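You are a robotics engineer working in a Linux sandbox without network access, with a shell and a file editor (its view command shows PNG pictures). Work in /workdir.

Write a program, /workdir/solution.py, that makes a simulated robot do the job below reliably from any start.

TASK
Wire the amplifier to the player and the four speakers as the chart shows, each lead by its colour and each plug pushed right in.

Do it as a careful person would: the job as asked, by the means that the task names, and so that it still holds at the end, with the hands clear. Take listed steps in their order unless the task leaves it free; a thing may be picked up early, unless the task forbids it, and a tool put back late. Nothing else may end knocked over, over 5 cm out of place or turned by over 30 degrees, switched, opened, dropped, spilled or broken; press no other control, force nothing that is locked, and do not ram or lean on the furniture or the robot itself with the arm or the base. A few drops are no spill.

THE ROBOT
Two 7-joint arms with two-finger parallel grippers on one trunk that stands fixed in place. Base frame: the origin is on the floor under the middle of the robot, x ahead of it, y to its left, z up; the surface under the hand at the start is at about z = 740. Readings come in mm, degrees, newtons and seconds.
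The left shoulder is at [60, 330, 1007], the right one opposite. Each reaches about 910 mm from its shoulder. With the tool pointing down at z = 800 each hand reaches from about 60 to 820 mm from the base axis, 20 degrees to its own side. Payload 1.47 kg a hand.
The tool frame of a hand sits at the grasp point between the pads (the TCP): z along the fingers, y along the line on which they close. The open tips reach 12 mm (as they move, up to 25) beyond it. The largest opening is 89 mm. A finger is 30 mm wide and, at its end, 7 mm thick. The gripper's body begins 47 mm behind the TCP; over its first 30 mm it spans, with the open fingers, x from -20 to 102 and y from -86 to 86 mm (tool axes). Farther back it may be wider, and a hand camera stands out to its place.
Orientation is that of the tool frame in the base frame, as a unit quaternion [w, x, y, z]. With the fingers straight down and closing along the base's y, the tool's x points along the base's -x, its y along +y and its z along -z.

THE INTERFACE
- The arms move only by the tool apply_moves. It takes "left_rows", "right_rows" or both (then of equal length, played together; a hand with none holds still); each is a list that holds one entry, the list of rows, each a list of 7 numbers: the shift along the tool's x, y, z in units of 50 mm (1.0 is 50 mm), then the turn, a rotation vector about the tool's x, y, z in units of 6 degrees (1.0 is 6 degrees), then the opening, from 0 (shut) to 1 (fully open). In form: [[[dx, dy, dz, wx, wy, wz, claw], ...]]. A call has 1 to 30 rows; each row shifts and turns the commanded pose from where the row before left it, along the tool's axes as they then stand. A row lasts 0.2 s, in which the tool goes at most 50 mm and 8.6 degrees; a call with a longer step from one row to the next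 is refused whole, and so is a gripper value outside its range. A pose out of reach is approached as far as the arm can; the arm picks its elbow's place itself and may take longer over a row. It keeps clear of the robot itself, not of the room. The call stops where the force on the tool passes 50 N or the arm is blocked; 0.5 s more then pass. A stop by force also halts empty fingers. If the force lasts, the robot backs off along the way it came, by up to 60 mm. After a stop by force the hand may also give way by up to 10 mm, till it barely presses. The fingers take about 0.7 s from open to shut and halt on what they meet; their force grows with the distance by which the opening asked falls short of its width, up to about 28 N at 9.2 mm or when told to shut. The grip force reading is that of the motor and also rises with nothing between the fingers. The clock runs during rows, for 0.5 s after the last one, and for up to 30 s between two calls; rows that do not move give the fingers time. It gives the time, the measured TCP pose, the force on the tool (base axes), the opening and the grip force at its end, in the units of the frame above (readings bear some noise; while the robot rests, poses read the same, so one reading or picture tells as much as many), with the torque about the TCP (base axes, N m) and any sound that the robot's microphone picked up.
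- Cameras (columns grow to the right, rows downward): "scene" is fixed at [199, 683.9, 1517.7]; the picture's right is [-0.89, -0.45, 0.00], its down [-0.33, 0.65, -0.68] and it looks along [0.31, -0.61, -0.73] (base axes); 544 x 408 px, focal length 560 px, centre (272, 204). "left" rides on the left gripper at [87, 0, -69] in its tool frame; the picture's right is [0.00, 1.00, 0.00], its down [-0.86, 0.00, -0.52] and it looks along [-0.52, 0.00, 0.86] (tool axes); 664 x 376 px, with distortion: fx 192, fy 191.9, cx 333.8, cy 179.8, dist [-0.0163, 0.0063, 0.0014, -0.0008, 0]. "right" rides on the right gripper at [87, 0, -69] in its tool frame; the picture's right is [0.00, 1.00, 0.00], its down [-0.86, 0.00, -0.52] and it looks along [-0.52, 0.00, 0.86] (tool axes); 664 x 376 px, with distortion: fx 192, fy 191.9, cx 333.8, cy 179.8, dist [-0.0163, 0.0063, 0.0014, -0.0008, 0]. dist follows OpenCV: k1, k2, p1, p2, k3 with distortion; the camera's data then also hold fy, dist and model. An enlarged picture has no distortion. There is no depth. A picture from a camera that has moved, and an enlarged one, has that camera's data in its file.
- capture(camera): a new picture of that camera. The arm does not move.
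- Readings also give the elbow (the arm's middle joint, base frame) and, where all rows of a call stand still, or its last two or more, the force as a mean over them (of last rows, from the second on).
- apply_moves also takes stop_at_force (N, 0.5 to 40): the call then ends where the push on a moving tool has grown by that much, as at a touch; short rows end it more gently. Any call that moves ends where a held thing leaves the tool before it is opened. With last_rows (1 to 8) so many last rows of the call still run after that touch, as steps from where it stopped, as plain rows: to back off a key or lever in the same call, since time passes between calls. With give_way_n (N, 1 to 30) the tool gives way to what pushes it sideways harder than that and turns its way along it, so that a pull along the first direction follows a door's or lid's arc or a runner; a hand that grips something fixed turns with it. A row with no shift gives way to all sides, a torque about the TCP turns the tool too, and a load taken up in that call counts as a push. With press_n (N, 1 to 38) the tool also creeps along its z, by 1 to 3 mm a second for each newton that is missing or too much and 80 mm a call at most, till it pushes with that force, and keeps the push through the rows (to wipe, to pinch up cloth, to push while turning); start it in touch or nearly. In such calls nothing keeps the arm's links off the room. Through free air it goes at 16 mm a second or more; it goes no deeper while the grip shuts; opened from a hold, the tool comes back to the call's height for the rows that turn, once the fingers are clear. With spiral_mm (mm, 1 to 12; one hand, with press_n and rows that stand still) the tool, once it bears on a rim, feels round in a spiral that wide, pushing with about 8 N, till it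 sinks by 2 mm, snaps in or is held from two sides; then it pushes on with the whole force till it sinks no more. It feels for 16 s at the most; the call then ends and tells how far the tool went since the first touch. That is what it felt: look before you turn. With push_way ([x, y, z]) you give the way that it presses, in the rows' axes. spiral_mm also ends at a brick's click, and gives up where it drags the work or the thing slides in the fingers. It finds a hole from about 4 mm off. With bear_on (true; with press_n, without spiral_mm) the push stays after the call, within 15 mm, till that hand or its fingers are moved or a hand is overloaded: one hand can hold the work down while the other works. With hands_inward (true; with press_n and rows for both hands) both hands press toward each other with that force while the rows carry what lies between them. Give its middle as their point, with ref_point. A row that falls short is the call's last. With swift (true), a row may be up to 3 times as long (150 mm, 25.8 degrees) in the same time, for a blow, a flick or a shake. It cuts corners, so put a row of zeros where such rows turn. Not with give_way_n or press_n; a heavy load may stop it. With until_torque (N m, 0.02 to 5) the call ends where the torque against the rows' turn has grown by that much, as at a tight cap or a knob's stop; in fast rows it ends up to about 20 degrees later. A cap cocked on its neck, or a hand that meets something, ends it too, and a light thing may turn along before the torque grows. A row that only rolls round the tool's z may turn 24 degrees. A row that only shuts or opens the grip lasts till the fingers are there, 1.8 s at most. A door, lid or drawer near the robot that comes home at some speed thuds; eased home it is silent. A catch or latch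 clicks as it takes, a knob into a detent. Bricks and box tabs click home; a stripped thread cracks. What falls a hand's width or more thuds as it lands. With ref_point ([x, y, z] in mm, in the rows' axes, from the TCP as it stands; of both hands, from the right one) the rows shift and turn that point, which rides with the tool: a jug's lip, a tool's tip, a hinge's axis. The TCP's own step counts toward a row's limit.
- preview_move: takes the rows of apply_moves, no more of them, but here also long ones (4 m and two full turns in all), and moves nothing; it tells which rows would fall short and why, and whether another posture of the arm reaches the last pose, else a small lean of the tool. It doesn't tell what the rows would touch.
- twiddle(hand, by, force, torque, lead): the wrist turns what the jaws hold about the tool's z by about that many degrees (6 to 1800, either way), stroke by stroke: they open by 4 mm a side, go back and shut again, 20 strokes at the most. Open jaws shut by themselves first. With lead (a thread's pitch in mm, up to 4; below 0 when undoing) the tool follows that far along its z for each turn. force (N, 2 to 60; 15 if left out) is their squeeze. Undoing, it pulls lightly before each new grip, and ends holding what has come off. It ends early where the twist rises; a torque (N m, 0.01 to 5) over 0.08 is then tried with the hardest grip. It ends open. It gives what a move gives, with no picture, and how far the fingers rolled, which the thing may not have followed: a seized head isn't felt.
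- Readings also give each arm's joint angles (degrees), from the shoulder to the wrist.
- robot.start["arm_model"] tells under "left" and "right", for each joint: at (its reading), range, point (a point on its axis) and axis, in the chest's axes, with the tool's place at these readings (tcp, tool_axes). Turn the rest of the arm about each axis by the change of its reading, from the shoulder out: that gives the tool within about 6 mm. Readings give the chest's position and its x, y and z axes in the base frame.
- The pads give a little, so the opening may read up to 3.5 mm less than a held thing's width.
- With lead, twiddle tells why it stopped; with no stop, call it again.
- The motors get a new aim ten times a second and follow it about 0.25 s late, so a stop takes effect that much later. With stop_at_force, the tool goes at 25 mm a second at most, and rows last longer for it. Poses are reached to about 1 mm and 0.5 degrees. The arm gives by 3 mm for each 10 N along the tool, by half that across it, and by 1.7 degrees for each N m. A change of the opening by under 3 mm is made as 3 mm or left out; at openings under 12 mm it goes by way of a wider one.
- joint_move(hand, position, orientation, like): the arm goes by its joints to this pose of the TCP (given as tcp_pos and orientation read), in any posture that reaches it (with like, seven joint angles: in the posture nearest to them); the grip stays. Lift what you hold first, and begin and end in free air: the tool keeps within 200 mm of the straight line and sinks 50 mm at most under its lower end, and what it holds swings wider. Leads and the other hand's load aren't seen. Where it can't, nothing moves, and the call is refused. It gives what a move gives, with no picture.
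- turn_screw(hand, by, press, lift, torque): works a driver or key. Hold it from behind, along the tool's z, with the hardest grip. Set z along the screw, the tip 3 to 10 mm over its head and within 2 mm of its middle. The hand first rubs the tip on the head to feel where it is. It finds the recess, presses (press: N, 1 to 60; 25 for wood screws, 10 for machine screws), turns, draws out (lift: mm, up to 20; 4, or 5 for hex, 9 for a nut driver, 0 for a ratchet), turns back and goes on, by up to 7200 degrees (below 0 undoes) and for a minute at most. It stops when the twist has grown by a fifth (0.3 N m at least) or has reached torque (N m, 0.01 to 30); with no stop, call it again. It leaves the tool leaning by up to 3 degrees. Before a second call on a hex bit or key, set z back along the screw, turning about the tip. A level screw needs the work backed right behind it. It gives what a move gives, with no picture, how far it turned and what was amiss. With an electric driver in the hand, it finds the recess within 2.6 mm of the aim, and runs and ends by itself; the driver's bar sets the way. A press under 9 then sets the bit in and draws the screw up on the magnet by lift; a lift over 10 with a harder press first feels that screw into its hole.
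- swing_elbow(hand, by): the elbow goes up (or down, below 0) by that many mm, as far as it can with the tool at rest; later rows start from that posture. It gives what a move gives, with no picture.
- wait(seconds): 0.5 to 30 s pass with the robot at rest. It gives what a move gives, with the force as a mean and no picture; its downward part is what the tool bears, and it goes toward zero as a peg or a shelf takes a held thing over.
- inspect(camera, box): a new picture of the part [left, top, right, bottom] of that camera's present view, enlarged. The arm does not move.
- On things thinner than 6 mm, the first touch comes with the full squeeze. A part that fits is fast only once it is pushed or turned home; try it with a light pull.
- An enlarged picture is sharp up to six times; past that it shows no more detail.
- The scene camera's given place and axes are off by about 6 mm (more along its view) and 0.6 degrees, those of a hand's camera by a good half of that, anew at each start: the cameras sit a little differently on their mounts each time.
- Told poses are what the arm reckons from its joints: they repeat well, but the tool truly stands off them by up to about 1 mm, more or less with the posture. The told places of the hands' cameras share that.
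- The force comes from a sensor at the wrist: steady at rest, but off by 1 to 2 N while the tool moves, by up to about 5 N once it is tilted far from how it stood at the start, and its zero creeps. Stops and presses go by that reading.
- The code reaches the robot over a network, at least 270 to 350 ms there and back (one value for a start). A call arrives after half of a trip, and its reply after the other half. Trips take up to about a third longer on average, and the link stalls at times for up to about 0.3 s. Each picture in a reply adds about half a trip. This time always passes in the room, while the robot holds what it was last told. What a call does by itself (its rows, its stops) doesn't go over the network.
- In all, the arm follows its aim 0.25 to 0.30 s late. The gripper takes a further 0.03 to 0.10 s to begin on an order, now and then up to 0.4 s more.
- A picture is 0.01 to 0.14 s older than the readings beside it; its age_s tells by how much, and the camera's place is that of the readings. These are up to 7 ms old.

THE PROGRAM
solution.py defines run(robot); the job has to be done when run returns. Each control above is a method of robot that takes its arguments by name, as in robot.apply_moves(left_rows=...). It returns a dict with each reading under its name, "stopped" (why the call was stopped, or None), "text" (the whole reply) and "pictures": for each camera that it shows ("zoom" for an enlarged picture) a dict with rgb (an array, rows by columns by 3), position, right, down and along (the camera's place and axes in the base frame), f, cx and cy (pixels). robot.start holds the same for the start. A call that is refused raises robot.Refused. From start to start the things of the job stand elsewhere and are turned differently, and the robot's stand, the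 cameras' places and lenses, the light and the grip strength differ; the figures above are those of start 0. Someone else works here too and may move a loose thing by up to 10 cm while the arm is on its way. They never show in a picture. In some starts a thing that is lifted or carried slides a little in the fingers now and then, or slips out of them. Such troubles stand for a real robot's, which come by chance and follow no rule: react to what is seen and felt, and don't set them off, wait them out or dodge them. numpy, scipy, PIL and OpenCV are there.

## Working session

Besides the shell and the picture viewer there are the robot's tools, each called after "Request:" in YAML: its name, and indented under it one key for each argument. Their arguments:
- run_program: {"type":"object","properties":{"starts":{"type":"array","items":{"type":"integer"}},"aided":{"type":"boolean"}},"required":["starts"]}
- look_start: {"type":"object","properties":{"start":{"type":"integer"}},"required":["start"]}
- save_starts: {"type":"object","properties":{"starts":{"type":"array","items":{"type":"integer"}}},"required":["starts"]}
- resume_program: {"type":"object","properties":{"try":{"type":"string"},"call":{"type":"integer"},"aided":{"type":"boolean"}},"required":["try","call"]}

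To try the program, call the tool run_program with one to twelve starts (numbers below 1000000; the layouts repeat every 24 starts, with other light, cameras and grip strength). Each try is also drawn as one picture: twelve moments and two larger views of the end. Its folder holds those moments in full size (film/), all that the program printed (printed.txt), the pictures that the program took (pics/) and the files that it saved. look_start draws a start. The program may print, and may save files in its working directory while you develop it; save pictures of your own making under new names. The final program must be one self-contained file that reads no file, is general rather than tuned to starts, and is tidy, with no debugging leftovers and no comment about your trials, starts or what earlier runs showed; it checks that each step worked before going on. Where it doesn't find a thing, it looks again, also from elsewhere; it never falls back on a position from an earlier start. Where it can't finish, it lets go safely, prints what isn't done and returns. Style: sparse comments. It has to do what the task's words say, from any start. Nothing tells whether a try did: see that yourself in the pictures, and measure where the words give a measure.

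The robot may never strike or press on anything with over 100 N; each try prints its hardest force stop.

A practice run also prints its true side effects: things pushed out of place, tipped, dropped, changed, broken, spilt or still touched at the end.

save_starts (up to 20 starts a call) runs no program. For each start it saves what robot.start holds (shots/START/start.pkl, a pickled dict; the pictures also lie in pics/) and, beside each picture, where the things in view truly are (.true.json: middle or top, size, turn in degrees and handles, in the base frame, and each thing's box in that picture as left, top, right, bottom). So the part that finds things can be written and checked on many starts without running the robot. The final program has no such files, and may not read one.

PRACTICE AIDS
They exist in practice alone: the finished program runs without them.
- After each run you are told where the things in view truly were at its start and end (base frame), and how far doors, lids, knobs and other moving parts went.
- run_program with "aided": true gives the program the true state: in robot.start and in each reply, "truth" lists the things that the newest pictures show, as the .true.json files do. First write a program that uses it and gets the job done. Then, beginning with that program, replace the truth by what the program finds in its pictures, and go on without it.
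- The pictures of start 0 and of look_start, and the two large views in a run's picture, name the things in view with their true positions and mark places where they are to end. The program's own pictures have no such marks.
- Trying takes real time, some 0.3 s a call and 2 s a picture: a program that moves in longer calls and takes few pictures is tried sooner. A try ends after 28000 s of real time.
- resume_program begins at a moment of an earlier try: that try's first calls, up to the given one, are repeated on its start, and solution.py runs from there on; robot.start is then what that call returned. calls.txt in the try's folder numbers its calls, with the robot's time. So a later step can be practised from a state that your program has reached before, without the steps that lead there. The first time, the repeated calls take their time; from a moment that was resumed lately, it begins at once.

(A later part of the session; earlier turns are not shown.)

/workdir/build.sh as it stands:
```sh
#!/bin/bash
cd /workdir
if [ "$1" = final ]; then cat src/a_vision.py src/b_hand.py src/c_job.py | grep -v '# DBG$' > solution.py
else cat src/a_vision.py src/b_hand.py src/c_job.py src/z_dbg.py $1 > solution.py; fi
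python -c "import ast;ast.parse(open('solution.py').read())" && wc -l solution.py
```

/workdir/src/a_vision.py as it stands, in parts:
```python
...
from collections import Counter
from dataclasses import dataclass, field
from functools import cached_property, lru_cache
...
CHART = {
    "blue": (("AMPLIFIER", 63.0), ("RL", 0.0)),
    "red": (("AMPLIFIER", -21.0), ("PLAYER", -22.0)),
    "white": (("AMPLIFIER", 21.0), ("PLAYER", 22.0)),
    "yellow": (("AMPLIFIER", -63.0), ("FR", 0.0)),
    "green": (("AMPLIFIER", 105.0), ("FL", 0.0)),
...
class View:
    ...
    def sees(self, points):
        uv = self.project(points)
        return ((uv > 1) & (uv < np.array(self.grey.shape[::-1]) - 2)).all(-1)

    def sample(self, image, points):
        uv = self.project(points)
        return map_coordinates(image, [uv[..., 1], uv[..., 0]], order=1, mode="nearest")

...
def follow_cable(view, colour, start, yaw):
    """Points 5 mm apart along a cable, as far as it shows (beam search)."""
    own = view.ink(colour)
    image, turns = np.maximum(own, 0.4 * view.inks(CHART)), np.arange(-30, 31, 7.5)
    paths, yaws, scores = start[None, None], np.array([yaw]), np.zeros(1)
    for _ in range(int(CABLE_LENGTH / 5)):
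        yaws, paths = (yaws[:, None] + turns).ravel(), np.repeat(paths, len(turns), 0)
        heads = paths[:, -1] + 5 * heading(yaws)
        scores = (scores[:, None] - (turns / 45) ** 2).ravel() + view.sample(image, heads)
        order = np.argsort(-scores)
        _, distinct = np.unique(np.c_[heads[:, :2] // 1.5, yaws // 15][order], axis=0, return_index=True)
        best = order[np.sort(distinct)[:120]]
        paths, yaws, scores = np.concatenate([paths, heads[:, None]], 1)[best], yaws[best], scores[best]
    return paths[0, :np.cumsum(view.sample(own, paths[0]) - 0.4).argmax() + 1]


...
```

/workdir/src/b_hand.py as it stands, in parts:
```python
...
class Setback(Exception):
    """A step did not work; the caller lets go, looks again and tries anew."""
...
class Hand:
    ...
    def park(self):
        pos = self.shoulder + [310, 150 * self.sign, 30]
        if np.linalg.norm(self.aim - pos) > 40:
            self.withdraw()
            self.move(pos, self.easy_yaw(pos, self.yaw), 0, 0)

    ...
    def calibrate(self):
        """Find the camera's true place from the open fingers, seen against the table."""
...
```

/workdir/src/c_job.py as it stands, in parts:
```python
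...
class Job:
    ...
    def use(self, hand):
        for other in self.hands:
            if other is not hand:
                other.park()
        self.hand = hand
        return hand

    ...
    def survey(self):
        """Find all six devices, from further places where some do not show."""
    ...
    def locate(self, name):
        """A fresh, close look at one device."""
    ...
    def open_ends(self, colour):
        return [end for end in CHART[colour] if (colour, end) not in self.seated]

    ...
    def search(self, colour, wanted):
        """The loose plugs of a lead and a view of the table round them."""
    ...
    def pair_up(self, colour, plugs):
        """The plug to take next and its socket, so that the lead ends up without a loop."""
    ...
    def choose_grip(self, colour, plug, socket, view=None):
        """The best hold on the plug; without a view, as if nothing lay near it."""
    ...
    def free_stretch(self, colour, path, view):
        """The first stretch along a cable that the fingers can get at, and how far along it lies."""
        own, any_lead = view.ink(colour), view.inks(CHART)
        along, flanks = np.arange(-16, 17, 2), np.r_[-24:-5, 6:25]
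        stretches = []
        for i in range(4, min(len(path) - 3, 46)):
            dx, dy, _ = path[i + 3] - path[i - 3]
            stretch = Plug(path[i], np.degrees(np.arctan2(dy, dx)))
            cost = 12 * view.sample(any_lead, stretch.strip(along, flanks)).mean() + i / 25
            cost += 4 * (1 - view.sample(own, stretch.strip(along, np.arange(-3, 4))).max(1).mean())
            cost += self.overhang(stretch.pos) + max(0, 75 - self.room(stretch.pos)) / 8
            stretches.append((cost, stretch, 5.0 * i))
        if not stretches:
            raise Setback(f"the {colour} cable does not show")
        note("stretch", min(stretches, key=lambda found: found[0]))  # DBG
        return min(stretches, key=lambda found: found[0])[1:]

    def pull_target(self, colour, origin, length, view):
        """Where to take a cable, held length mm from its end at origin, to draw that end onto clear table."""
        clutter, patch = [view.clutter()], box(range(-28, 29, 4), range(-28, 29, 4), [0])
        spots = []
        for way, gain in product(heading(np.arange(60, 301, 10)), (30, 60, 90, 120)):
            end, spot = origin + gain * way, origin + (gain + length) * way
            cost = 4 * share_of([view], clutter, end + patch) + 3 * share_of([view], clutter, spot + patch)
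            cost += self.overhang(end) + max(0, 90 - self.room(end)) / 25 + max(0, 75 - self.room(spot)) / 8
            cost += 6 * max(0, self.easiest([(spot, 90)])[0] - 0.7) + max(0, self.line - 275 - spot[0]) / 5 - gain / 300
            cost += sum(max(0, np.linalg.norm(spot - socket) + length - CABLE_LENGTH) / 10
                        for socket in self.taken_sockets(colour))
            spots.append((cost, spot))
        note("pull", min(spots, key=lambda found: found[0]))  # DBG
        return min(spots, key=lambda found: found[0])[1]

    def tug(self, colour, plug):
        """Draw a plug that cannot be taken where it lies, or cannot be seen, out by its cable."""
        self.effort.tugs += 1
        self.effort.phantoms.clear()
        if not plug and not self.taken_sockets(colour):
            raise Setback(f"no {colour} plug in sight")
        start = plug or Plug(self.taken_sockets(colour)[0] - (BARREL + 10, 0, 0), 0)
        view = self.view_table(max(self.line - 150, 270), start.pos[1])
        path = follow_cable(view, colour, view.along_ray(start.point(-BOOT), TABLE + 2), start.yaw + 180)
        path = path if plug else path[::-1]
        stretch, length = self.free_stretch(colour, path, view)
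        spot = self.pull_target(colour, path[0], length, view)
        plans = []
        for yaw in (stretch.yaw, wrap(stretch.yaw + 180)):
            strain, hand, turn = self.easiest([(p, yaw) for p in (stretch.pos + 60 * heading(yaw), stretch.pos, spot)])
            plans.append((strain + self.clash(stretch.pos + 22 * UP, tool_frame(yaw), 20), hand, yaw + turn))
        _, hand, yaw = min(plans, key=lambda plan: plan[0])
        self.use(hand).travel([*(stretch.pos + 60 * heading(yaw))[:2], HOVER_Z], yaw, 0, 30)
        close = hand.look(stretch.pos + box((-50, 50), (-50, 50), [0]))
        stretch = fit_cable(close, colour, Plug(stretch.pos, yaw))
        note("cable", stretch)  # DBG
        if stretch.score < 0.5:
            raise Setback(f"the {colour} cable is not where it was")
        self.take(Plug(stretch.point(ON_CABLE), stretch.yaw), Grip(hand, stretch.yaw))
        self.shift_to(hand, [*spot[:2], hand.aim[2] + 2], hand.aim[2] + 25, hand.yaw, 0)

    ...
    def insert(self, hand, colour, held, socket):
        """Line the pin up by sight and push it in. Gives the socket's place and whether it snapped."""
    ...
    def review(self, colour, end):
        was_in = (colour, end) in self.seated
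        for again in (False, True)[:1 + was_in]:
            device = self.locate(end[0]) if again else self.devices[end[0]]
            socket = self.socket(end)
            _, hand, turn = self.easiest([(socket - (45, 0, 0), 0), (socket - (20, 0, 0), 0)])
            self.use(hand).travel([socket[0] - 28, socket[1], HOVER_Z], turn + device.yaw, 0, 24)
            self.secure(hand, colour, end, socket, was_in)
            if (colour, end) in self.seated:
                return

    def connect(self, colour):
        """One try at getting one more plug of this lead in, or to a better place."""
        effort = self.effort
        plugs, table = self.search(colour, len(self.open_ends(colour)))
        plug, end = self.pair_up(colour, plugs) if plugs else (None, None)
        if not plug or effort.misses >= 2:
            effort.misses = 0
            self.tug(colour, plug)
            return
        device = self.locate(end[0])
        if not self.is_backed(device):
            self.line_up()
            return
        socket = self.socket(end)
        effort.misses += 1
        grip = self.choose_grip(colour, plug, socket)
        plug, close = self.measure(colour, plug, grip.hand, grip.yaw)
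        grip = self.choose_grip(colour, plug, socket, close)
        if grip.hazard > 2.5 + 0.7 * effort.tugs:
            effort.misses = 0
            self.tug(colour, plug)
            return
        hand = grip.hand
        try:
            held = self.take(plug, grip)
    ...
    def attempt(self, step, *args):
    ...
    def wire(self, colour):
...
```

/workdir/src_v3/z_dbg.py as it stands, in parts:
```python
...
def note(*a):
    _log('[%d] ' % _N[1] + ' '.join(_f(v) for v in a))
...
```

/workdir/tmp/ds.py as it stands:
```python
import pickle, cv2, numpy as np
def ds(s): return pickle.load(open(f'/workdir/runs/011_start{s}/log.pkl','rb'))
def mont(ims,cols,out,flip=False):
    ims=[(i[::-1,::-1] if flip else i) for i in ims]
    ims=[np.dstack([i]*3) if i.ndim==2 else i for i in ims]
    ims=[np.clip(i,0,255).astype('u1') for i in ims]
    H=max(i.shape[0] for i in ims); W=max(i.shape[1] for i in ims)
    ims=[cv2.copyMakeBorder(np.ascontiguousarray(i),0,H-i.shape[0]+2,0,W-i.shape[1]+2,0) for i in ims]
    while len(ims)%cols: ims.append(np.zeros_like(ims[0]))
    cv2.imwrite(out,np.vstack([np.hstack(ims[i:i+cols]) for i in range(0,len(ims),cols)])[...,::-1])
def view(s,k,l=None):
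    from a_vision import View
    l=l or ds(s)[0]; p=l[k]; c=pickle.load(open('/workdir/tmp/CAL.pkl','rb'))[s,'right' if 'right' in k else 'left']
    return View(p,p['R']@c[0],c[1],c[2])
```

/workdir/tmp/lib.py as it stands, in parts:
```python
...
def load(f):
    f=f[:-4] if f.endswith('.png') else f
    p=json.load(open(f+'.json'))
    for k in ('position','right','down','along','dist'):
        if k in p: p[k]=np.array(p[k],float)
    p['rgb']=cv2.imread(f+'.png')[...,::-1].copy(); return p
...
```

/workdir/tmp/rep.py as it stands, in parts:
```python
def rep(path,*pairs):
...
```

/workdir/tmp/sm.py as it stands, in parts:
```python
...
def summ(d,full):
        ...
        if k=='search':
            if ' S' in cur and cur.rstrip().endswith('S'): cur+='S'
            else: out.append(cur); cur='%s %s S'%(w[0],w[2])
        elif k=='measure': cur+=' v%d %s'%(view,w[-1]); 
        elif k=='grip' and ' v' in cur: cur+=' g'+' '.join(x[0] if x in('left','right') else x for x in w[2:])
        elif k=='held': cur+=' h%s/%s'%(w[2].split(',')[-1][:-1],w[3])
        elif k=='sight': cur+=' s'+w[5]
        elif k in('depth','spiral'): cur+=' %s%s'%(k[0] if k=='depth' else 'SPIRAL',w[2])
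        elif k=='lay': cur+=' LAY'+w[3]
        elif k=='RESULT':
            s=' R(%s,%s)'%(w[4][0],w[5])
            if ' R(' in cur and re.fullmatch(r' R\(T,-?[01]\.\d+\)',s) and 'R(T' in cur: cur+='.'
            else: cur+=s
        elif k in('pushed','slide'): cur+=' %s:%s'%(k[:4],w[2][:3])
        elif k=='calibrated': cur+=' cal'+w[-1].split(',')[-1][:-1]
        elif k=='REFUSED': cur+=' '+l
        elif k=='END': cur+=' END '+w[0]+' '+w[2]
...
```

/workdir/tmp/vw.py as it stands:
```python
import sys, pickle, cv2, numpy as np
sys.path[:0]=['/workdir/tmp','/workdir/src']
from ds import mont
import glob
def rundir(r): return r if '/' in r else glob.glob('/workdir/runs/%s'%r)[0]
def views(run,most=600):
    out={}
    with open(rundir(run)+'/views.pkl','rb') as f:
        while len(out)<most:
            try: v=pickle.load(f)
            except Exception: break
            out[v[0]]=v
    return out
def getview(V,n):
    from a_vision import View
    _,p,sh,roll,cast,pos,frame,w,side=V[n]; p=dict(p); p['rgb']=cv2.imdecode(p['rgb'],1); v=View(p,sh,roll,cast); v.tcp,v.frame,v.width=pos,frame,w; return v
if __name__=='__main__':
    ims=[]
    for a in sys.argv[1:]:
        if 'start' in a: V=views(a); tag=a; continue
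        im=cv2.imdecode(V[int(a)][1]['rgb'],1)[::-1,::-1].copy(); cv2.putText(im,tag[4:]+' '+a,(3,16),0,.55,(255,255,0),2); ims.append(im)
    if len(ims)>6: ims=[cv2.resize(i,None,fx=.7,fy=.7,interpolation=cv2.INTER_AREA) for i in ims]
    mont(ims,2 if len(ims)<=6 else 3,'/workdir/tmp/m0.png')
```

View /workdir/tmp/m0.png

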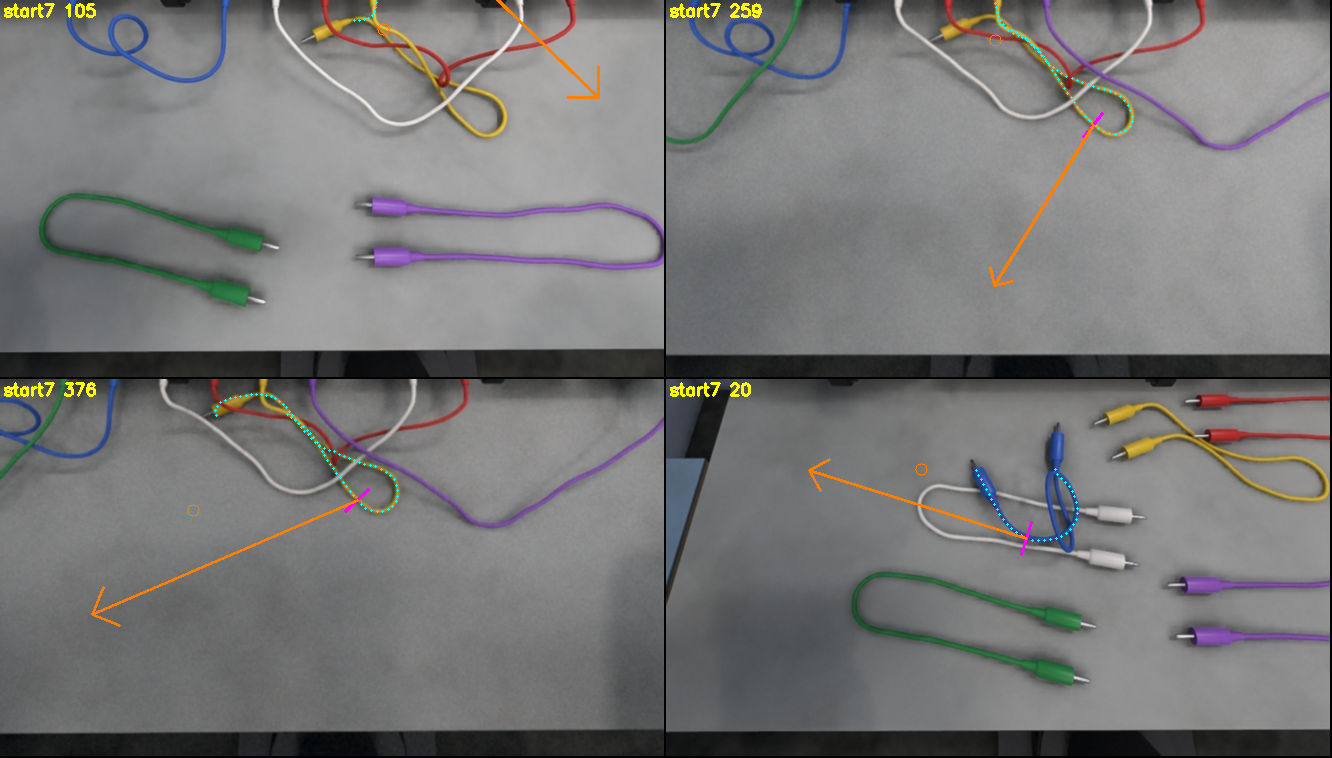

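```bash
cd /workdir; python - <<'E'
import sys; sys.path.insert(0,'tmp')
from rep import rep
rep('src/a_vision.py',
'.ravel() + view.sample(image, heads)\n','.ravel() + view.sample(image, heads) * view.sees(heads)\n',
'''    return paths[0, :np.cumsum(view.sample(own, paths[0]) - 0.4).argmax() + 1]''','''    return paths[0, :np.cumsum(view.sample(own, paths[0]) * view.sees(paths[0]) - 0.4).argmax() + 1]''')
rep('src/c_job.py','(30, 60, 90, 120)):','(-40, 0, 30, 60, 90)):',
'''            end, spot = origin + gain * way, origin + (gain + length) * way''','''            end, spot = origin + max(gain, 0) * way, origin + (gain + length) * way''',
'- gain / 300','- gain / 100')
E
./build.sh; python tmp/tugtest.py 020_start7 105 259b 019_start1 143 019_start4 134 020_start12 146b 114; cat tmp/x_hook.py | head -30; ls tmp/*.py | tr '\n' ' '; grep -n "" runs/020_start7/calls.txt | awk -F'[ :]+' '$0 ~ /inspect/ {n++; if(n==104||n==105) print}' | cut -c1-200
```

```text
1422 solution.py
[0] stretch (1.21,((406.8,-5.5,742.0),-132.5,0.00,0.00),150.0)
[0] pull (0.77,(303.6,126.0,742.0))
020_start7 105 yellow 405 150.0 0.4s
[0] stretch (1.71,((405.6,-5.1,742.0),-126.4,0.00,0.00),195.0)
[0] pull (4.1,(414.5,-82.2,742.0))
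020_start7 259 yellow 400 195.0 0.4s
[0] stretch (1.12,((349.1,121.7,742.0),111.3,0.00,0.00),105.0)
[0] pull (-0.52,(231.8,147.4,742.0))
019_start1 143 green 340 105.0 0.3s
[0] stretch (4.5,((424.7,47.7,742.0),150.0,0.00,0.00),40.0)
[0] pull (-0.90,(461.2,140.2,742.0))
019_start4 134 purple 60 40.0 0.4s
[0] stretch (6.6,((451.7,-168.2,742.0),89.9,0.00,0.00),45.0)
[0] pull (-0.01,(346.5,-171.3,742.0))
020_start12 146 purple 370 45.0 0.4s
[0] stretch (0.17,((307.3,110.1,742.0),-50.0,0.00,0.00),20.0)
[0] pull (-0.90,(332.0,228.8,742.0))
020_start12 114 purple 405 20.0 0.3s
def run(robot):
    r = robot.start
    def show(tag, r):
        _log('%s %s F%s w%s %s' % (tag, _f(r['left_tcp_pos']), _f(r['left_ft_force']), r['left_grip_width'], r['stopped']))
    def pics(tag):
        p = robot.inspect(camera='left', box=[230, 90, 440, 290])['pictures']['zoom']['rgb']
        Image.fromarray(p).save('h_%s.png' % tag)
    show('start', r); pics('0')
    op = 21.2 / 88.9
    for i in range(1, 7):
        r = robot.apply_moves(left_rows=[[[0, 0, -0.1, 0, 0, 0, op]] * 4], stop_at_force=2.5)
        show('up%d' % i, r); pics(str(i))
        if r['stopped']: break
    r = robot.apply_moves(left_rows=[[[0, 0, 0, 0, 0, 0, 50 / 88.9]] * 3]); show('open', r); pics('7')
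    for i in range(4):
        r = robot.apply_moves(left_rows=[[[0, 0, -0.1, 0, 0, 0, 50 / 88.9]] * 8], stop_at_force=2.5)
        show('up', r)
        if r['stopped']: break
    pics('8')
tmp/base.py tmp/calfit.py tmp/calfit2.py tmp/col.py tmp/ds.py tmp/e1.py tmp/e2.py tmp/e3.py tmp/e5.py tmp/filltest.py tmp/geo.py tmp/gtest.py tmp/kin.py tmp/lib.py tmp/mont.py tmp/only.py tmp/ortho.py tmp/rep.py tmp/ringtest.py tmp/sh.py tmp/shape.py tmp/sliptest.py tmp/sm.py tmp/smoke.py tmp/t1.py tmp/t2.py tmp/t3.py tmp/t4.py tmp/t5.py tmp/tugtest.py tmp/vw.py tmp/x_hook.py 403:403 827.9 s inspect
404:404 828.5 s inspect
```

View /workdir/tmp/m0.png

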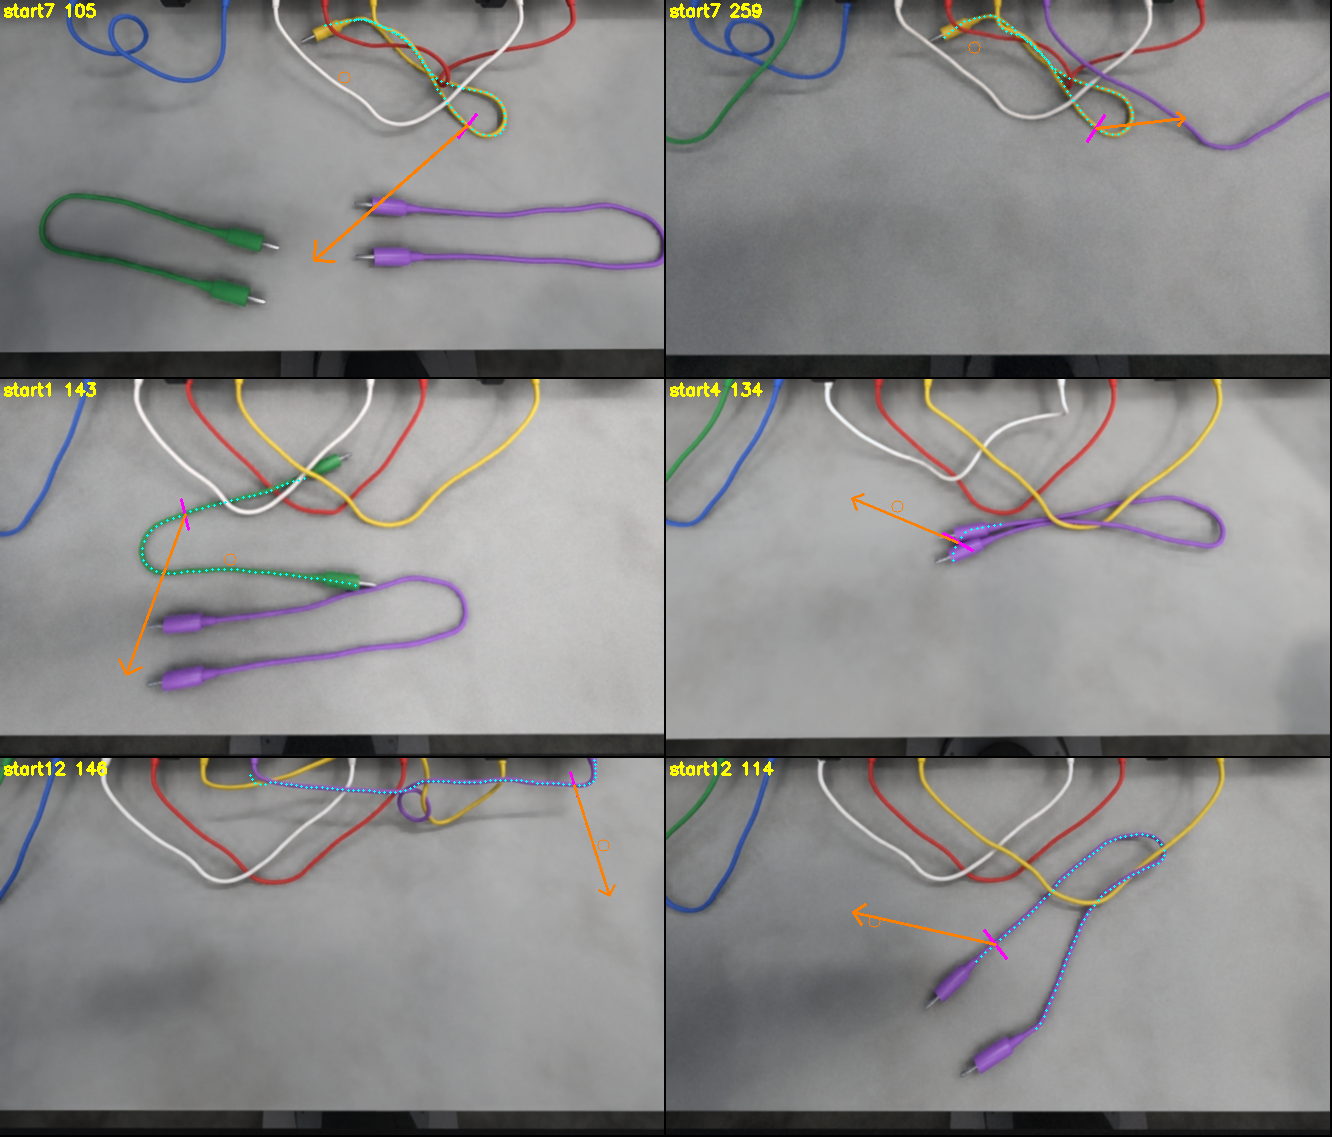

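```bash
cd /workdir; python - <<'E'
import sys; sys.path.insert(0,'tmp')
from rep import rep
rep('src/c_job.py',
('        effort = self.effort\n        plugs, table','        device = self.locate(end[0])'),'''        effort = self.effort
        effort.misses += 1
        plugs, table = self.search(colour, len(self.open_ends(colour)))
        plug, end = self.pair_up(colour, plugs) if plugs else (None, None)
        if effort.misses > 2:
            self.tug(colour, plug)
            return
        if not plug:
            raise Setback(f"no loose {colour} plug in sight")
''',
'''        effort.misses += 1
        grip = self.choose_grip(colour, plug, socket)
''','''        grip = self.choose_grip(colour, plug, socket)
''',
'''            effort.misses = 0
            self.tug(colour, plug)''','''            self.tug(colour, plug)''',
'''        self.effort.tugs += 1
        self.effort.phantoms.clear()
''','''        self.effort = replace(self.effort, phantoms=[], misses=0, tugs=self.effort.tugs + 1)
''',
('        if not stretches:\n','    def pull_target'),'''        cost, stretch, length = min(stretches, key=lambda found: found[0], default=(np.inf, None, None))
        note("stretch", cost, stretch, length)  # DBG
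        if cost > 4:
            raise Setback(f"no free stretch of the {colour} cable shows")
        return stretch, length

''')
rep('src/a_vision.py','import dataclass, field','import dataclass, field, replace')
rep('tmp/sm.py',"        elif k=='lay':","        elif k=='stretch': cur+=' TUG%s/%s'%(w[2],w[-1])\n        elif k=='pull': cur+=' pull'+w[2]\n        elif k=='CAUGHT': cur+=' <CAUGHT%s%s>'%(w[2],w[3])\n        elif k=='lay':")
E
cat tmp/only.py; grep -n "def connect" -A48 src/c_job.py; sed -n 395,408p runs/020_start7/calls.txt; grep -n "calibrated\|pushed" runs/020_start7/log.txt | cut -c1-200; ls runs/021*
```

```text
_run = Job.run
def _short(self):
    for hand in self.hands[::-1]:
        self.use(hand).calibrate()
    self.survey()
    self.attempt(self.line_up, ROW)
    for c in ('blue', 'blue', 'red', 'red'): self.attempt(self.connect, c, 0)
    note('real', _time.time() - _T0)
Job.run = _short
622:    def connect(self, colour):
623-        """One try at getting one more plug of this lead in, or to a better place."""
624-        effort = self.effort
625-        effort.misses += 1
626-        plugs, table = self.search(colour, len(self.open_ends(colour)))
627-        plug, end = self.pair_up(colour, plugs) if plugs else (None, None)
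628-        if effort.misses > 2:
629-            self.tug(colour, plug)
630-            return
631-        if not plug:
632-            raise Setback(f"no loose {colour} plug in sight")
633-        device = self.locate(end[0])
634-        if not self.is_backed(device):
635-            self.line_up()
636-            return
637-        socket = self.socket(end)
638-        grip = self.choose_grip(colour, plug, socket)
639-        plug, close = self.measure(colour, plug, grip.hand, grip.yaw)
640-        grip = self.choose_grip(colour, plug, socket, close)
641-        if grip.hazard > 2.5 + 0.7 * effort.tugs:
642-            self.tug(colour, plug)
643-            return
644-        hand = grip.hand
645-        try:
646-            held = self.take(plug, grip)
647-            effort.misses = 0
648-            note("held", held, hand.width)  # DBG
649-            shallow = finger_reach(hand.width) - held[2] < 3
650-            if not grip.direct or shallow and self.effort.moves < 3:
651-                self.lay_down(colour, held, grip, (table, close), socket)
652-                return
653-            try:
654-                self.carry(hand, held, socket, 360 * round((grip.yaw - plug.yaw) / 360) + device.yaw)
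655-                ring, snapped = self.insert(hand, colour, held, socket)
656-            except Setback:
657-                if hand.width > 3:
658-                    self.lay_down(colour, held, grip, (table, close), socket)
659-                raise
660-            self.secure(hand, colour, end, ring, snapped)
661-            if (colour, end) not in self.seated:
662-                raise Setback(f"the {colour} plug did not stay in")
663-        except Setback:
664-            self.effort.failed_grips.append(grip)
665-            raise
666-        self.effort = Effort()
667-
668-    # ---- the whole job
669-
670-    def let_go(self):
395 816.5 s apply_moves
396 819.2 s apply_moves
397 821.2 s apply_moves
398 822.5 s apply_moves
399 823.8 s apply_moves
400 824.1 s inspect
401 825.4 s apply_moves
402 827.5 s apply_moves
403 827.9 s inspect
404 828.5 s inspect
405 831.3 s apply_moves
406 831.8 s inspect
407 835.2 s apply_moves
408 835.5 s inspect
5:[9] calibrated right ((5.0,3.3,-4.8),(0,0,-0.12),(0.91,1.01,1.08),0.65)
10:[21] calibrated left ((0.50,2.76,-3.4),(0,0,-0.09),(0.99,1.00,1.00),0.49)
45:[88] pushed AMPLIFIER 535.7 True
54:[110] pushed FL 535.8 True
62:[126] pushed RR 536.1 True
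calls.txt
film
film.png
h_0.png
h_1.png
h_2.png
h_3.png
h_4.png
h_7.png
h_8.png
log.txt
pics
printed.txt
solution.py
```

```bash
cd /workdir; sed -i 's/shallow and self.effort.moves < 3/shallow and effort.moves < 3/; s/            self.effort.failed_grips.append(grip)/            effort.failed_grips.append(grip)/' src/c_job.py
python - <<'E'
import pickle
s=pickle.load(open('/workdir/shots/7/start.pkl','rb'))
am={k:{'point':[list(map(float,s['arm_model'][k]['point'][0]))]} for k in ('left','right')}
open('/workdir/tmp/r_hook.py','w').write('''
class _R:
    def __init__(self, robot):
        self.r = robot
        pics = {k: robot.capture(camera=k)['pictures'][k] for k in ('left', 'right')}
        self.start = dict(robot.wait(seconds=0.5), pictures=pics, arm_model=%r)
    def __getattr__(self, k): return getattr(self.r, k)
def run(robot):
    if robot.start['time_s'] < 1: return Job(robot).run()
    global TIME_LIMIT
    TIME_LIMIT = robot.start['time_s'] + 900
    job = Job(_R(robot))
    for hand in job.hands[::-1]: job.use(hand).calibrate()
    job.survey()
    job.backed_at = {n: d.x for n, d in job.devices.items() if n == 'AMPLIFIER'}
    for c in CHART:
        for e in CHART[c]: job.attempt(job.review, c, e)
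    for c in CHART:
        if len(job.open_ends(c)) == 1: job.wire(c)
    for h in job.hands: h.park()
    note("END", len(job.seated), 0)
''' % am)
E
./build.sh tmp/r_hook.py
```

```text
1443 solution.py
```

Request:
resume_program:
  try: "020_start7"
  call: 402

```text
start 7: the program ran to its end; ended at 1334 s after 232 calls; force stops 0; side effects: none; picture: runs/022_start7/film.png
truly, at the start (base frame, mm): white audio lead middle [395.0, 231.0, 743.0]; white jack plug middle [396.0, 132.0, 746.0], turned 170.0 degrees; white jack plug middle [360.0, 138.0, 746.0], turned 170.0 degrees; red audio lead middle [488.0, -75.0, 743.0]; red jack plug middle [504.0, 24.0, 746.0], turned 1.0 degrees; red jack plug middle [468.0, 23.0, 746.0], turned -179.0 degrees; green audio lead middle [321.0, 276.0, 743.0]; green jack plug middle [317.0, 177.0, 746.0], turned 167.0 degrees; green jack plug middle [282.0, 185.0, 746.0], turned 167.0 degrees; blue audio lead middle [448.0, 300.0, 755.0]; blue jack plug middle [496.0, 256.0, 746.0], turned -163.0 degrees; blue jack plug middle [461.0, 245.0, 746.0], turned 18.0 degrees; yellow audio lead middle [450.0, 12.0, 742.0]; yellow jack plug middle [489.0, 115.0, 746.0], turned 21.0 degrees; yellow jack plug middle [456.0, 102.0, 746.0], turned -159.0 degrees; purple audio lead middle [322.0, -55.0, 742.0]
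truly, at the end (base frame, mm): white audio lead middle [442.0, 42.0, 771.0]; white jack plug middle [524.0, 139.0, 785.0], turned 95.0 degrees; white jack plug middle [524.0, -54.0, 785.0], turned -91.0 degrees; red audio lead middle [459.0, -1.0, 766.0]; red jack plug middle [524.0, 97.0, 785.0], turned -89.0 degrees; red jack plug middle [524.0, -98.0, 785.0], turned -90.0 degrees; green audio lead middle [321.0, 276.0, 743.0]; green jack plug middle [317.0, 177.0, 746.0], turned 167.0 degrees; green jack plug middle [282.0, 185.0, 746.0], turned 167.0 degrees; blue audio lead middle [467.0, 255.0, 786.0]; blue jack plug middle [524.0, 333.0, 785.0], turned -107.0 degrees; blue jack plug middle [524.0, 181.0, 785.0], turned -91.0 degrees; yellow audio lead middle [440.0, -60.0, 770.0]; yellow jack plug middle [524.0, -181.0, 785.0], turned -82.0 degrees; yellow jack plug middle [524.0, 55.0, 785.0], turned -90.0 degrees; purple audio lead middle [319.0, -54.0, 742.0]
```

```bash
cd /workdir; python tmp/sm.py '022_*' -f | cut -c1-260; grep -n "stretch\|pull\|cable\|CAUGHT" runs/022_start7/log.txt | cut -c1-200
```

```text
== 022_start7
   cal0.55 cal0.62 R(F,0.20) R(F,0.00) R(F,0.00) R(F,0.00) R(F,0.00) R(F,0.20) R(F,0.20) R(F,None) R(F,None) R(F,None) R(F,None) R(F,None)
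  [959] yellow S v21 ((499.5,108.2,745.7),117.5,5.2,0.49) g12.8 l (113.9,0,-30,5.5,18) (crowded,covered) z10.67 TUG1.17/140.0 pull(-0.22,(285.6,124.5,742.0))
  [1029] yellow S v29 ((502.0,113.2,745.6),102.5,6.3,0.47) g10.1 l (105.1,-14,12,0,18) (covered) z7.69 TUG1.18/145.0 pull(0.55,(393.6,-116.3,742.0)) <CAUGHT(396.4,-65.3,835.9)(0.90,0.50,-0.60)> <CAUGHT(397.4,-66.0,846.8)(2.50,1.80,-1.20)> <CAUGHT(398.3,-65.6,8
  [1281] yellow S v53 ((419.3,-81.7,746.3),-17.8,-3.9,0.81) g0.00 r (-18.3,0,12,0,23) (direct) z0.00 h20.7/12.1 s-0.60 d10.4 d16.1 R(T,-0.20) END [1333] 8
   attempts 3 lay 0
107:[983] stretch 1.17 ((408.7,-0.31,742.0),-139.9,0.00,0.00) 140.0
108:[983] pull (-0.22,(285.6,124.5,742.0))
111:[989] cable ((410.7,-2.60,742.0),-134.9,0.00,0.95)
153:[1056] stretch 1.18 ((399.0,10.6,742.0),-134.9,0.00,0.00) 145.0
154:[1056] pull (0.55,(393.6,-116.3,742.0))
157:[1062] cable ((398.3,11.3,742.0),-134.9,0.00,0.92)
169:[1090] CAUGHT (396.4,-65.3,835.9) (0.90,0.50,-0.60)
172:[1093] CAUGHT (397.4,-66.0,846.8) (2.50,1.80,-1.20)
175:[1097] CAUGHT (398.3,-65.6,849.6) (-0.10,-0.90,-0.10)
178:[1100] CAUGHT (399.8,-65.1,858.0) (1.40,0.20,-1.20)
182:[1104] CAUGHT (399.6,-65.3,861.7) (1.90,0.70,-1.40)
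185:[1106] CAUGHT (399.8,-64.7,866.3) (1.70,0.60,-1.40)
188:[1109] CAUGHT (400.0,-65.1,875.1) (2.00,0.80,-1.50)
```

```bash
cd /workdir; sed -n 104,260p runs/022_start7/log.txt | grep -v "^    row" | cut -c1-215 | sed 's/ j[-0-9,]* / /; s/ T([^)]*)//' | head -120; python tmp/vw.py 022_start7 22 23 26 30 31 34
```

```text
    r t982 n0 aim(359.8,-30.0,969.6) yaw0/-0/-0 at(359.8,-30.0,969.6) F(-1.00,-1.30,0.00) w29.4 JM 
    r t984 n4 aim(418.3,106.8,960.0) yaw0/-10/0 at(419.0,107.1,960.9) F(-0.80,-1.60,-0.10) w88.7  
    view 22
[983] stretch 1.17 ((408.7,-0.31,742.0),-139.9,0.00,0.00) 140.0
[983] pull (-0.22,(285.6,124.5,742.0))
    r t990 n21 aim(362.8,-38.9,878.0) yaw-140/0/0 at(362.7,-39.3,877.8) F(-0.70,-1.10,0.30) w29.4  
    view 23
[989] cable ((410.7,-2.60,742.0),-134.9,0.00,0.95)
    r t992 n2 aim(362.8,-39.1,950.0) yaw-140/0/0 at(362.9,-38.5,950.9) F(-0.60,-1.10,0.60) w29.4  
    r t994 n0 aim(360.6,-29.7,970.5) yaw-135/-0/-0 at(360.6,-29.7,970.5) F(-1.00,-1.30,-0.10) w29.4 JM 
    r t995 n3 aim(410.7,-2.60,878.0) yaw-135/0/0 at(410.6,-3.3,877.8) F(-0.50,-1.10,-0.10) w19.5  
    r t1000 n19 aim(410.7,-2.60,787.5) yaw-135/0/0 at(410.4,-4.1,786.4) F(-0.70,-1.10,0.20) w19.5 {'stop_at_force': 5} 
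    r t1003 n8 aim(410.7,-2.60,765.5) yaw-135/0/0 at(411.2,-3.2,765.3) F(-0.50,-1.20,0.70) w19.5 {'stop_at_force': 4} ["stopped in row 8 (right hand): the force on the to
    r t1004 n1 aim(411.2,-3.2,765.6) yaw-135/-0/0 at(411.1,-3.1,765.3) F(-0.70,-1.30,0.30) w19.5  
    r t1005 n1 aim(411.2,-3.2,765.5) yaw-135/-0/0 at(411.1,-3.1,765.3) F(-0.70,-1.10,0.60) w2.8  
    r t1007 n5 aim(411.2,-3.2,790.5) yaw-135/-0/0 at(410.7,-3.5,790.6) F(-1.00,-1.40,-0.20) w2.8 {'stop_at_force': 3.5} 
    r t1011 n36 aim(285.6,124.5,790.5) yaw-135/0/0 at(372.5,37.3,791.6) F(2.10,-0.70,0.40) w2.8 {'stop_at_force': 3.5} ["stopped in row 13 (right hand): the force on the t
    r t1013 n6 aim(372.5,37.3,767.8) yaw-135/-0/0 at(373.7,38.0,777.2) F(3.1,-0.60,0.90) w2.8 {'stop_at_force': 3} ["stopped in row 6 (right hand): the force on the tool c
    r t1015 n1 aim(373.7,38.0,777.2) yaw-135/-0/0 at(374.4,38.7,777.7) F(-0.60,-1.30,0.20) w12.7  
    r t1020 n21 aim(373.7,38.0,878.0) yaw-135/-0/0 at(371.6,37.1,877.2) F(-0.80,-1.20,0.20) w12.7 {'stop_at_force': 2.5} 
    r t1022 n1 aim(371.6,37.1,877.2) yaw-135/-0/0 at(371.4,37.1,876.9) F(-0.80,-1.20,0.20) w88.7  
    r t1026 n20 aim(446.8,78.0,1060.0) yaw0/22/0 at(447.5,79.3,1059.5) F(-0.80,-1.40,0.40) w88.7  
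    view 24
    view 25
    r t1030 n5 aim(418.3,115.1,960.0) yaw0/-10/0 at(417.3,116.0,958.9) F(-0.50,-1.20,0.00) w88.7  
    view 26
[1029] search yellow (((501.3,118.1),100.0,1.03))
    r t1034 n7 aim(489.3,-178.8,970.0) yaw0/15/0 at(489.8,-177.0,969.8) F(-0.80,-1.40,0.60) w88.7  
    view 27
[1033] locate FR (534.1,-178.8,0.07) 0.96
[1033] grip 5.9 right (-260.0,-14,12,0,18) (direct) z4.37
    r t1037 n3 aim(420.0,-178.1,969.9) yaw0/0/0 at(420.5,-178.0,969.3) F(-0.80,-1.30,0.20) w88.7  
    r t1042 n0 aim(360.5,-30.5,969.7) yaw-260/0/0 at(360.5,-30.5,969.7) F(-0.80,-1.30,0.00) w88.7 JM 
    r t1044 n5 aim(414.1,123.0,878.0) yaw-260/0/0 at(414.1,123.4,878.8) F(-0.40,-1.30,0.50) w29.4  
    view 28
    r t1046 n3 aim(492.6,167.3,878.0) yaw-260/0/0 at(492.1,169.2,878.0) F(-0.20,-0.90,0.10) w29.4  
    view 29
[1045] measure yellow (501.3,118.1,746.0) (501.3,112.9,747.0) ((502.0,113.2,745.6),102.5,6.3,0.47)
[1045] grip 10.1 left (105.1,-14,12,0,18) (covered) z7.69
    r t1049 n3 aim(420.0,168.1,950.0) yaw-260/0/0 at(419.2,167.6,950.2) F(-0.70,-1.10,-0.10) w29.4  
    r t1054 n0 aim(360.2,-30.2,969.5) yaw-0/-0/-0 at(360.2,-30.2,969.5) F(-0.70,-1.10,0.20) w29.4 JM 
    r t1056 n4 aim(418.3,110.7,960.0) yaw0/-10/0 at(418.4,111.4,961.2) F(-0.60,-1.40,0.00) w88.3  
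    view 30
[1056] stretch 1.18 ((399.0,10.6,742.0),-134.9,0.00,0.00) 145.0
[1056] pull (0.55,(393.6,-116.3,742.0))
    r t1062 n20 aim(356.7,-32.0,878.0) yaw-135/0/0 at(356.9,-31.8,877.9) F(-1.10,-1.10,0.00) w29.4  
    view 31
[1062] cable ((398.3,11.3,742.0),-134.9,0.00,0.92)
    r t1064 n2 aim(356.8,-31.9,950.0) yaw-135/0/0 at(356.8,-31.8,949.9) F(-0.80,-1.30,-0.10) w29.4  
    r t1066 n0 aim(359.9,-29.8,970.1) yaw-135/-0/-0 at(359.9,-29.8,970.1) F(-0.90,-1.30,-0.10) w29.4 JM 
    r t1068 n3 aim(398.3,11.3,878.0) yaw-135/0/0 at(398.2,11.2,878.2) F(-0.90,-0.90,0.50) w20.5  
    r t1072 n19 aim(398.3,11.3,787.5) yaw-135/0/0 at(398.4,11.0,786.6) F(-0.50,-1.30,0.10) w20.5 {'stop_at_force': 5} 
    r t1075 n8 aim(398.3,11.3,765.5) yaw-135/0/0 at(398.7,11.4,765.2) F(-0.70,-1.00,0.40) w20.5 {'stop_at_force': 4} 
    r t1076 n1 aim(398.4,11.3,765.4) yaw-135/0/0 at(398.8,10.9,765.2) F(-0.70,-1.20,0.20) w2.5  
    r t1078 n5 aim(398.4,11.3,790.4) yaw-135/0/0 at(398.7,10.7,789.9) F(-0.60,-1.20,-0.10) w2.5 {'stop_at_force': 3.5} 
    r t1082 n26 aim(393.6,-116.3,790.4) yaw-135/0/0 at(397.2,-66.6,790.2) F(0.10,-0.40,0.00) w2.5 {'stop_at_force': 3.5} ["stopped in row 18 (right hand): the force on th
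    r t1084 n6 aim(397.2,-66.6,767.7) yaw-135/-0/0 at(397.3,-65.4,768.3) F(1.90,1.70,1.10) w2.5 {'stop_at_force': 3} 
    r t1087 n1 aim(397.2,-66.1,767.9) yaw-135/-0/0 at(397.8,-64.7,768.9) F(0.40,-0.40,0.50) w12.4  
    r t1091 n23 aim(397.2,-66.1,878.0) yaw-135/-0/0 at(396.4,-65.3,835.9) F(0.90,0.50,-0.60) w12.4 {'stop_at_force': 2.5} ["stopped in row 16 (right hand): the force on t
[1090] CAUGHT (396.4,-65.3,835.9) (0.90,0.50,-0.60)
    r t1092 n1 aim(396.4,-65.3,835.9) yaw-135/-0/-0 at(396.3,-66.1,836.5) F(1.40,0.70,-0.60) w49.6  
    r t1094 n9 aim(396.4,-65.3,878.0) yaw-135/-0/-0 at(397.4,-66.0,846.8) F(2.50,1.80,-1.20) w49.6 {'stop_at_force': 2.5} ["stopped in row 4 (right hand): the force on th
[1093] CAUGHT (397.4,-66.0,846.8) (2.50,1.80,-1.20)
    r t1096 n1 aim(397.4,-66.0,846.8) yaw-135/-1/-0 at(399.1,-65.5,846.8) F(1.90,0.80,-0.80) w69.1  
    r t1097 n7 aim(397.4,-66.0,878.0) yaw-135/-1/-0 at(398.3,-65.6,849.6) F(-0.10,-0.90,-0.10) w69.8 {'stop_at_force': 2.5} ["stopped in row 2 (right hand): the force on 
[1097] CAUGHT (398.3,-65.6,849.6) (-0.10,-0.90,-0.10)
    r t1099 n1 aim(398.3,-65.6,849.6) yaw-136/-1/0 at(399.0,-65.1,849.3) F(1.20,-0.20,-0.80) w88.3  
    r t1100 n6 aim(398.3,-65.6,878.0) yaw-136/-1/0 at(399.8,-65.1,858.0) F(1.40,0.20,-1.20) w88.3 {'stop_at_force': 2.5} ["stopped in row 4 (right hand): the force on the
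[1100] CAUGHT (399.8,-65.1,858.0) (1.40,0.20,-1.20)
    r t1102 n1 aim(399.8,-65.1,858.0) yaw-136/-1/0 at(399.7,-65.2,858.0) F(1.60,0.20,-1.10) w88.3  
    r t1103 n1 aim(399.8,-65.1,858.0) yaw-136/-1/0 at(399.7,-65.2,858.0) F(1.50,0.30,-1.30) w88.3  
    r t1104 n4 aim(399.8,-65.1,878.0) yaw-136/-1/0 at(399.6,-65.3,861.7) F(1.90,0.70,-1.40) w88.3 {'stop_at_force': 2.5} ["stopped in row 3 (right hand): the force on the
[1104] CAUGHT (399.6,-65.3,861.7) (1.90,0.70,-1.40)
    r t1105 n1 aim(399.6,-65.3,861.7) yaw-136/-1/1 at(399.5,-65.2,861.6) F(2.20,0.90,-1.60) w88.0  
    r t1106 n4 aim(399.6,-65.3,878.0) yaw-136/-1/1 at(399.8,-64.7,866.3) F(1.70,0.60,-1.40) w88.3 {'stop_at_force': 2.5} ["stopped in row 3 (right hand): the force on the
[1106] CAUGHT (399.8,-64.7,866.3) (1.70,0.60,-1.40)
    r t1108 n1 aim(399.8,-64.7,866.3) yaw-136/-1/1 at(399.9,-64.6,866.3) F(2.20,0.90,-1.70) w88.0  
    r t1109 n3 aim(399.8,-64.7,878.0) yaw-136/-1/1 at(400.0,-65.1,875.1) F(2.00,0.80,-1.50) w88.0 {'stop_at_force': 2.5} ["stopped in row 3 (right hand): the force on the
[1109] CAUGHT (400.0,-65.1,875.1) (2.00,0.80,-1.50)
    r t1110 n1 aim(400.0,-65.1,875.1) yaw-136/-1/1 at(399.4,-64.4,874.8) F(2.10,0.70,-1.70) w88.0  
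    r t1111 n1 aim(400.0,-65.1,878.0) yaw-136/-1/1 at(399.8,-64.5,877.8) F(3.3,1.60,-2.70) w88.0 {'stop_at_force': 2.5} 
    r t1112 n1 aim(400.0,-65.1,878.0) yaw-136/-1/1 at(399.8,-64.5,877.8) F(3.1,1.60,-2.40) w88.0  
    r t1114 n2 aim(400.0,-65.1,950.0) yaw-136/0/0 at(399.1,-65.6,950.6) F(0.00,-1.90,-0.20) w88.3  
    r t1117 n0 aim(359.7,-30.5,969.7) yaw0/-0/0 at(359.7,-30.5,969.7) F(-0.60,-1.20,0.20) w88.3 JM 
    r t1119 n4 aim(446.8,78.0,1060.0) yaw0/22/0 at(447.9,78.1,1060.2) F(-0.30,-2.20,-0.30) w88.3  
    view 32
    view 33
    r t1122 n4 aim(491.6,-70.2,970.0) yaw0/15/0 at(492.2,-69.5,970.7) F(-0.90,-1.50,0.30) w88.3  
    view 34
[1122] locate PLAYER (533.8,-77.6,3.1) 0.88
    r t1127 n10 aim(369.8,-480.0,1037.0) yaw-18/0/0 at(368.8,-479.3,1037.8) F(-0.40,-1.10,-0.30) w88.3  
    l t1129 n9 aim(493.3,139.1,970.0) yaw0/15/0 at(492.4,139.9,968.6) F(0.60,0.50,0.00) w88.7  
    view 35
[1129] locate AMPLIFIER None 0
    l t1133 n6 aim(410.0,340.0,1030.0) yaw0/22/0 at(409.6,339.8,1029.2) F(0.50,-0.70,-0.20) w88.7  
    view 36
[1132] survey AMPLIFIER(475.7,95.6,3.9,0.94) RL(537.5,332.4,-0.15,0.96) FL(537.4,423.3,0.21,0.93)
    l t1139 n6 aim(410.0,90.0,1030.0) yaw0/22/0 at(410.7,90.4,1029.0) F(0.80,-1.00,0.00) w88.7  
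    view 37
[1138] survey AMPLIFIER(475.5,98.5,3.8,0.95) PLAYER(536.5,-80.8,2.80,0.91) RL(537.1,333.2,-0.02,0.94) FR(537.1,-181.5,-0.04,0.93)
    l t1145 n9 aim(369.8,480.0,1037.0) yaw18/0/0 at(370.5,478.4,1037.2) F(0.30,-0.60,0.10) w88.7  
    r t1148 n8 aim(410.0,-160.0,1030.0) yaw0/22/0 at(410.1,-160.6,1028.9) F(-0.60,-1.40,-0.10) w88.3  
    view 38
[1148] survey PLAYER(533.9,-77.2,2.60,0.89) RR(534.8,-267.2,0.14,0.93) FR(533.9,-178.4,-0.06,0.94)
    r t1153 n6 aim(430.5,98.5,970.0) yaw0/15/0 at(430.1,98.2,969.4) F(-1.00,-1.40,0.00) w88.3  
    view 39
[1153] locate AMPLIFIER (473.4,99.9,3.9) 0.91
[1153] slide AMPLIFIER ((473.4,99.9,3.9),(473.4,99.9,3.9),(473.4,124.9,0.00)) (((513.3,102.6,807.0),93.9),((513.3,102.6,807.0),93.9),((513.4,124.9,807.0),90.0)) (0.00,0.10)
    r t1158 n14 aim(369.8,-480.0,1037.0) yaw-18/0/0 at(370.8,-480.9,1036.7) F(-0.50,-1.10,-0.20) w88.3  
    l t1162 n11 aim(513.3,102.6,878.0) yaw94/0/0 at(513.0,103.4,877.7) F(0.80,-0.90,0.10) w88.7  
    l t1166 n15 aim(513.3,102.6,807.0) yaw94/0/0 at(512.9,103.6,807.2) F(0.90,-0.40,0.20) w88.7 {'stop_at_force': 6} 
    l t1167 n1 aim(513.2,103.0,807.1) yaw94/0/0 at(513.0,103.6,807.3) F(5.2,-0.20,0.00) w80.0  
    l t1168 n1 aim(513.3,102.6,807.0) yaw94/0/0 at(512.5,103.3,806.8) F(-3.7,0.50,1.20) w80.0 {'stop_at_force': 16} 
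    l t1170 n5 aim(513.4,124.9,807.0) yaw90/0/0 at(511.2,122.5,805.1) F(-0.10,-4.7,-0.50) w80.0 {'stop_at_force': 16} 
    l t1172 n1 aim(513.4,124.9,807.0) yaw90/0/0 at(510.8,123.7,805.1) F(0.80,-0.80,0.10) w88.7  
    l t1176 n15 aim(513.4,124.9,878.0) yaw90/0/0 at(513.1,125.2,876.6) F(0.30,-0.40,-0.10) w88.7 {'stop_at_force': 2.5} 
    l t1177 n1 aim(513.3,125.0,877.4) yaw90/0/0 at(513.1,125.0,876.7) F(0.30,-0.50,0.00) w88.7  
    l t1179 n3 aim(420.0,125.0,950.0) yaw90/0/0 at(419.8,124.1,949.4) F(1.10,-0.20,-0.10) w88.7  
    l t1182 n0 aim(359.7,124.3,970.1) yaw-0/0/0 at(359.7,124.3,970.1) F(0.30,-0.60,-0.30) w88.7 JM 
    l t1184 n3 aim(428.4,124.9,970.0) yaw0/15/0 at(428.9,126.4,969.9) F(0.30,-0.50,-0.50) w88.7  
```

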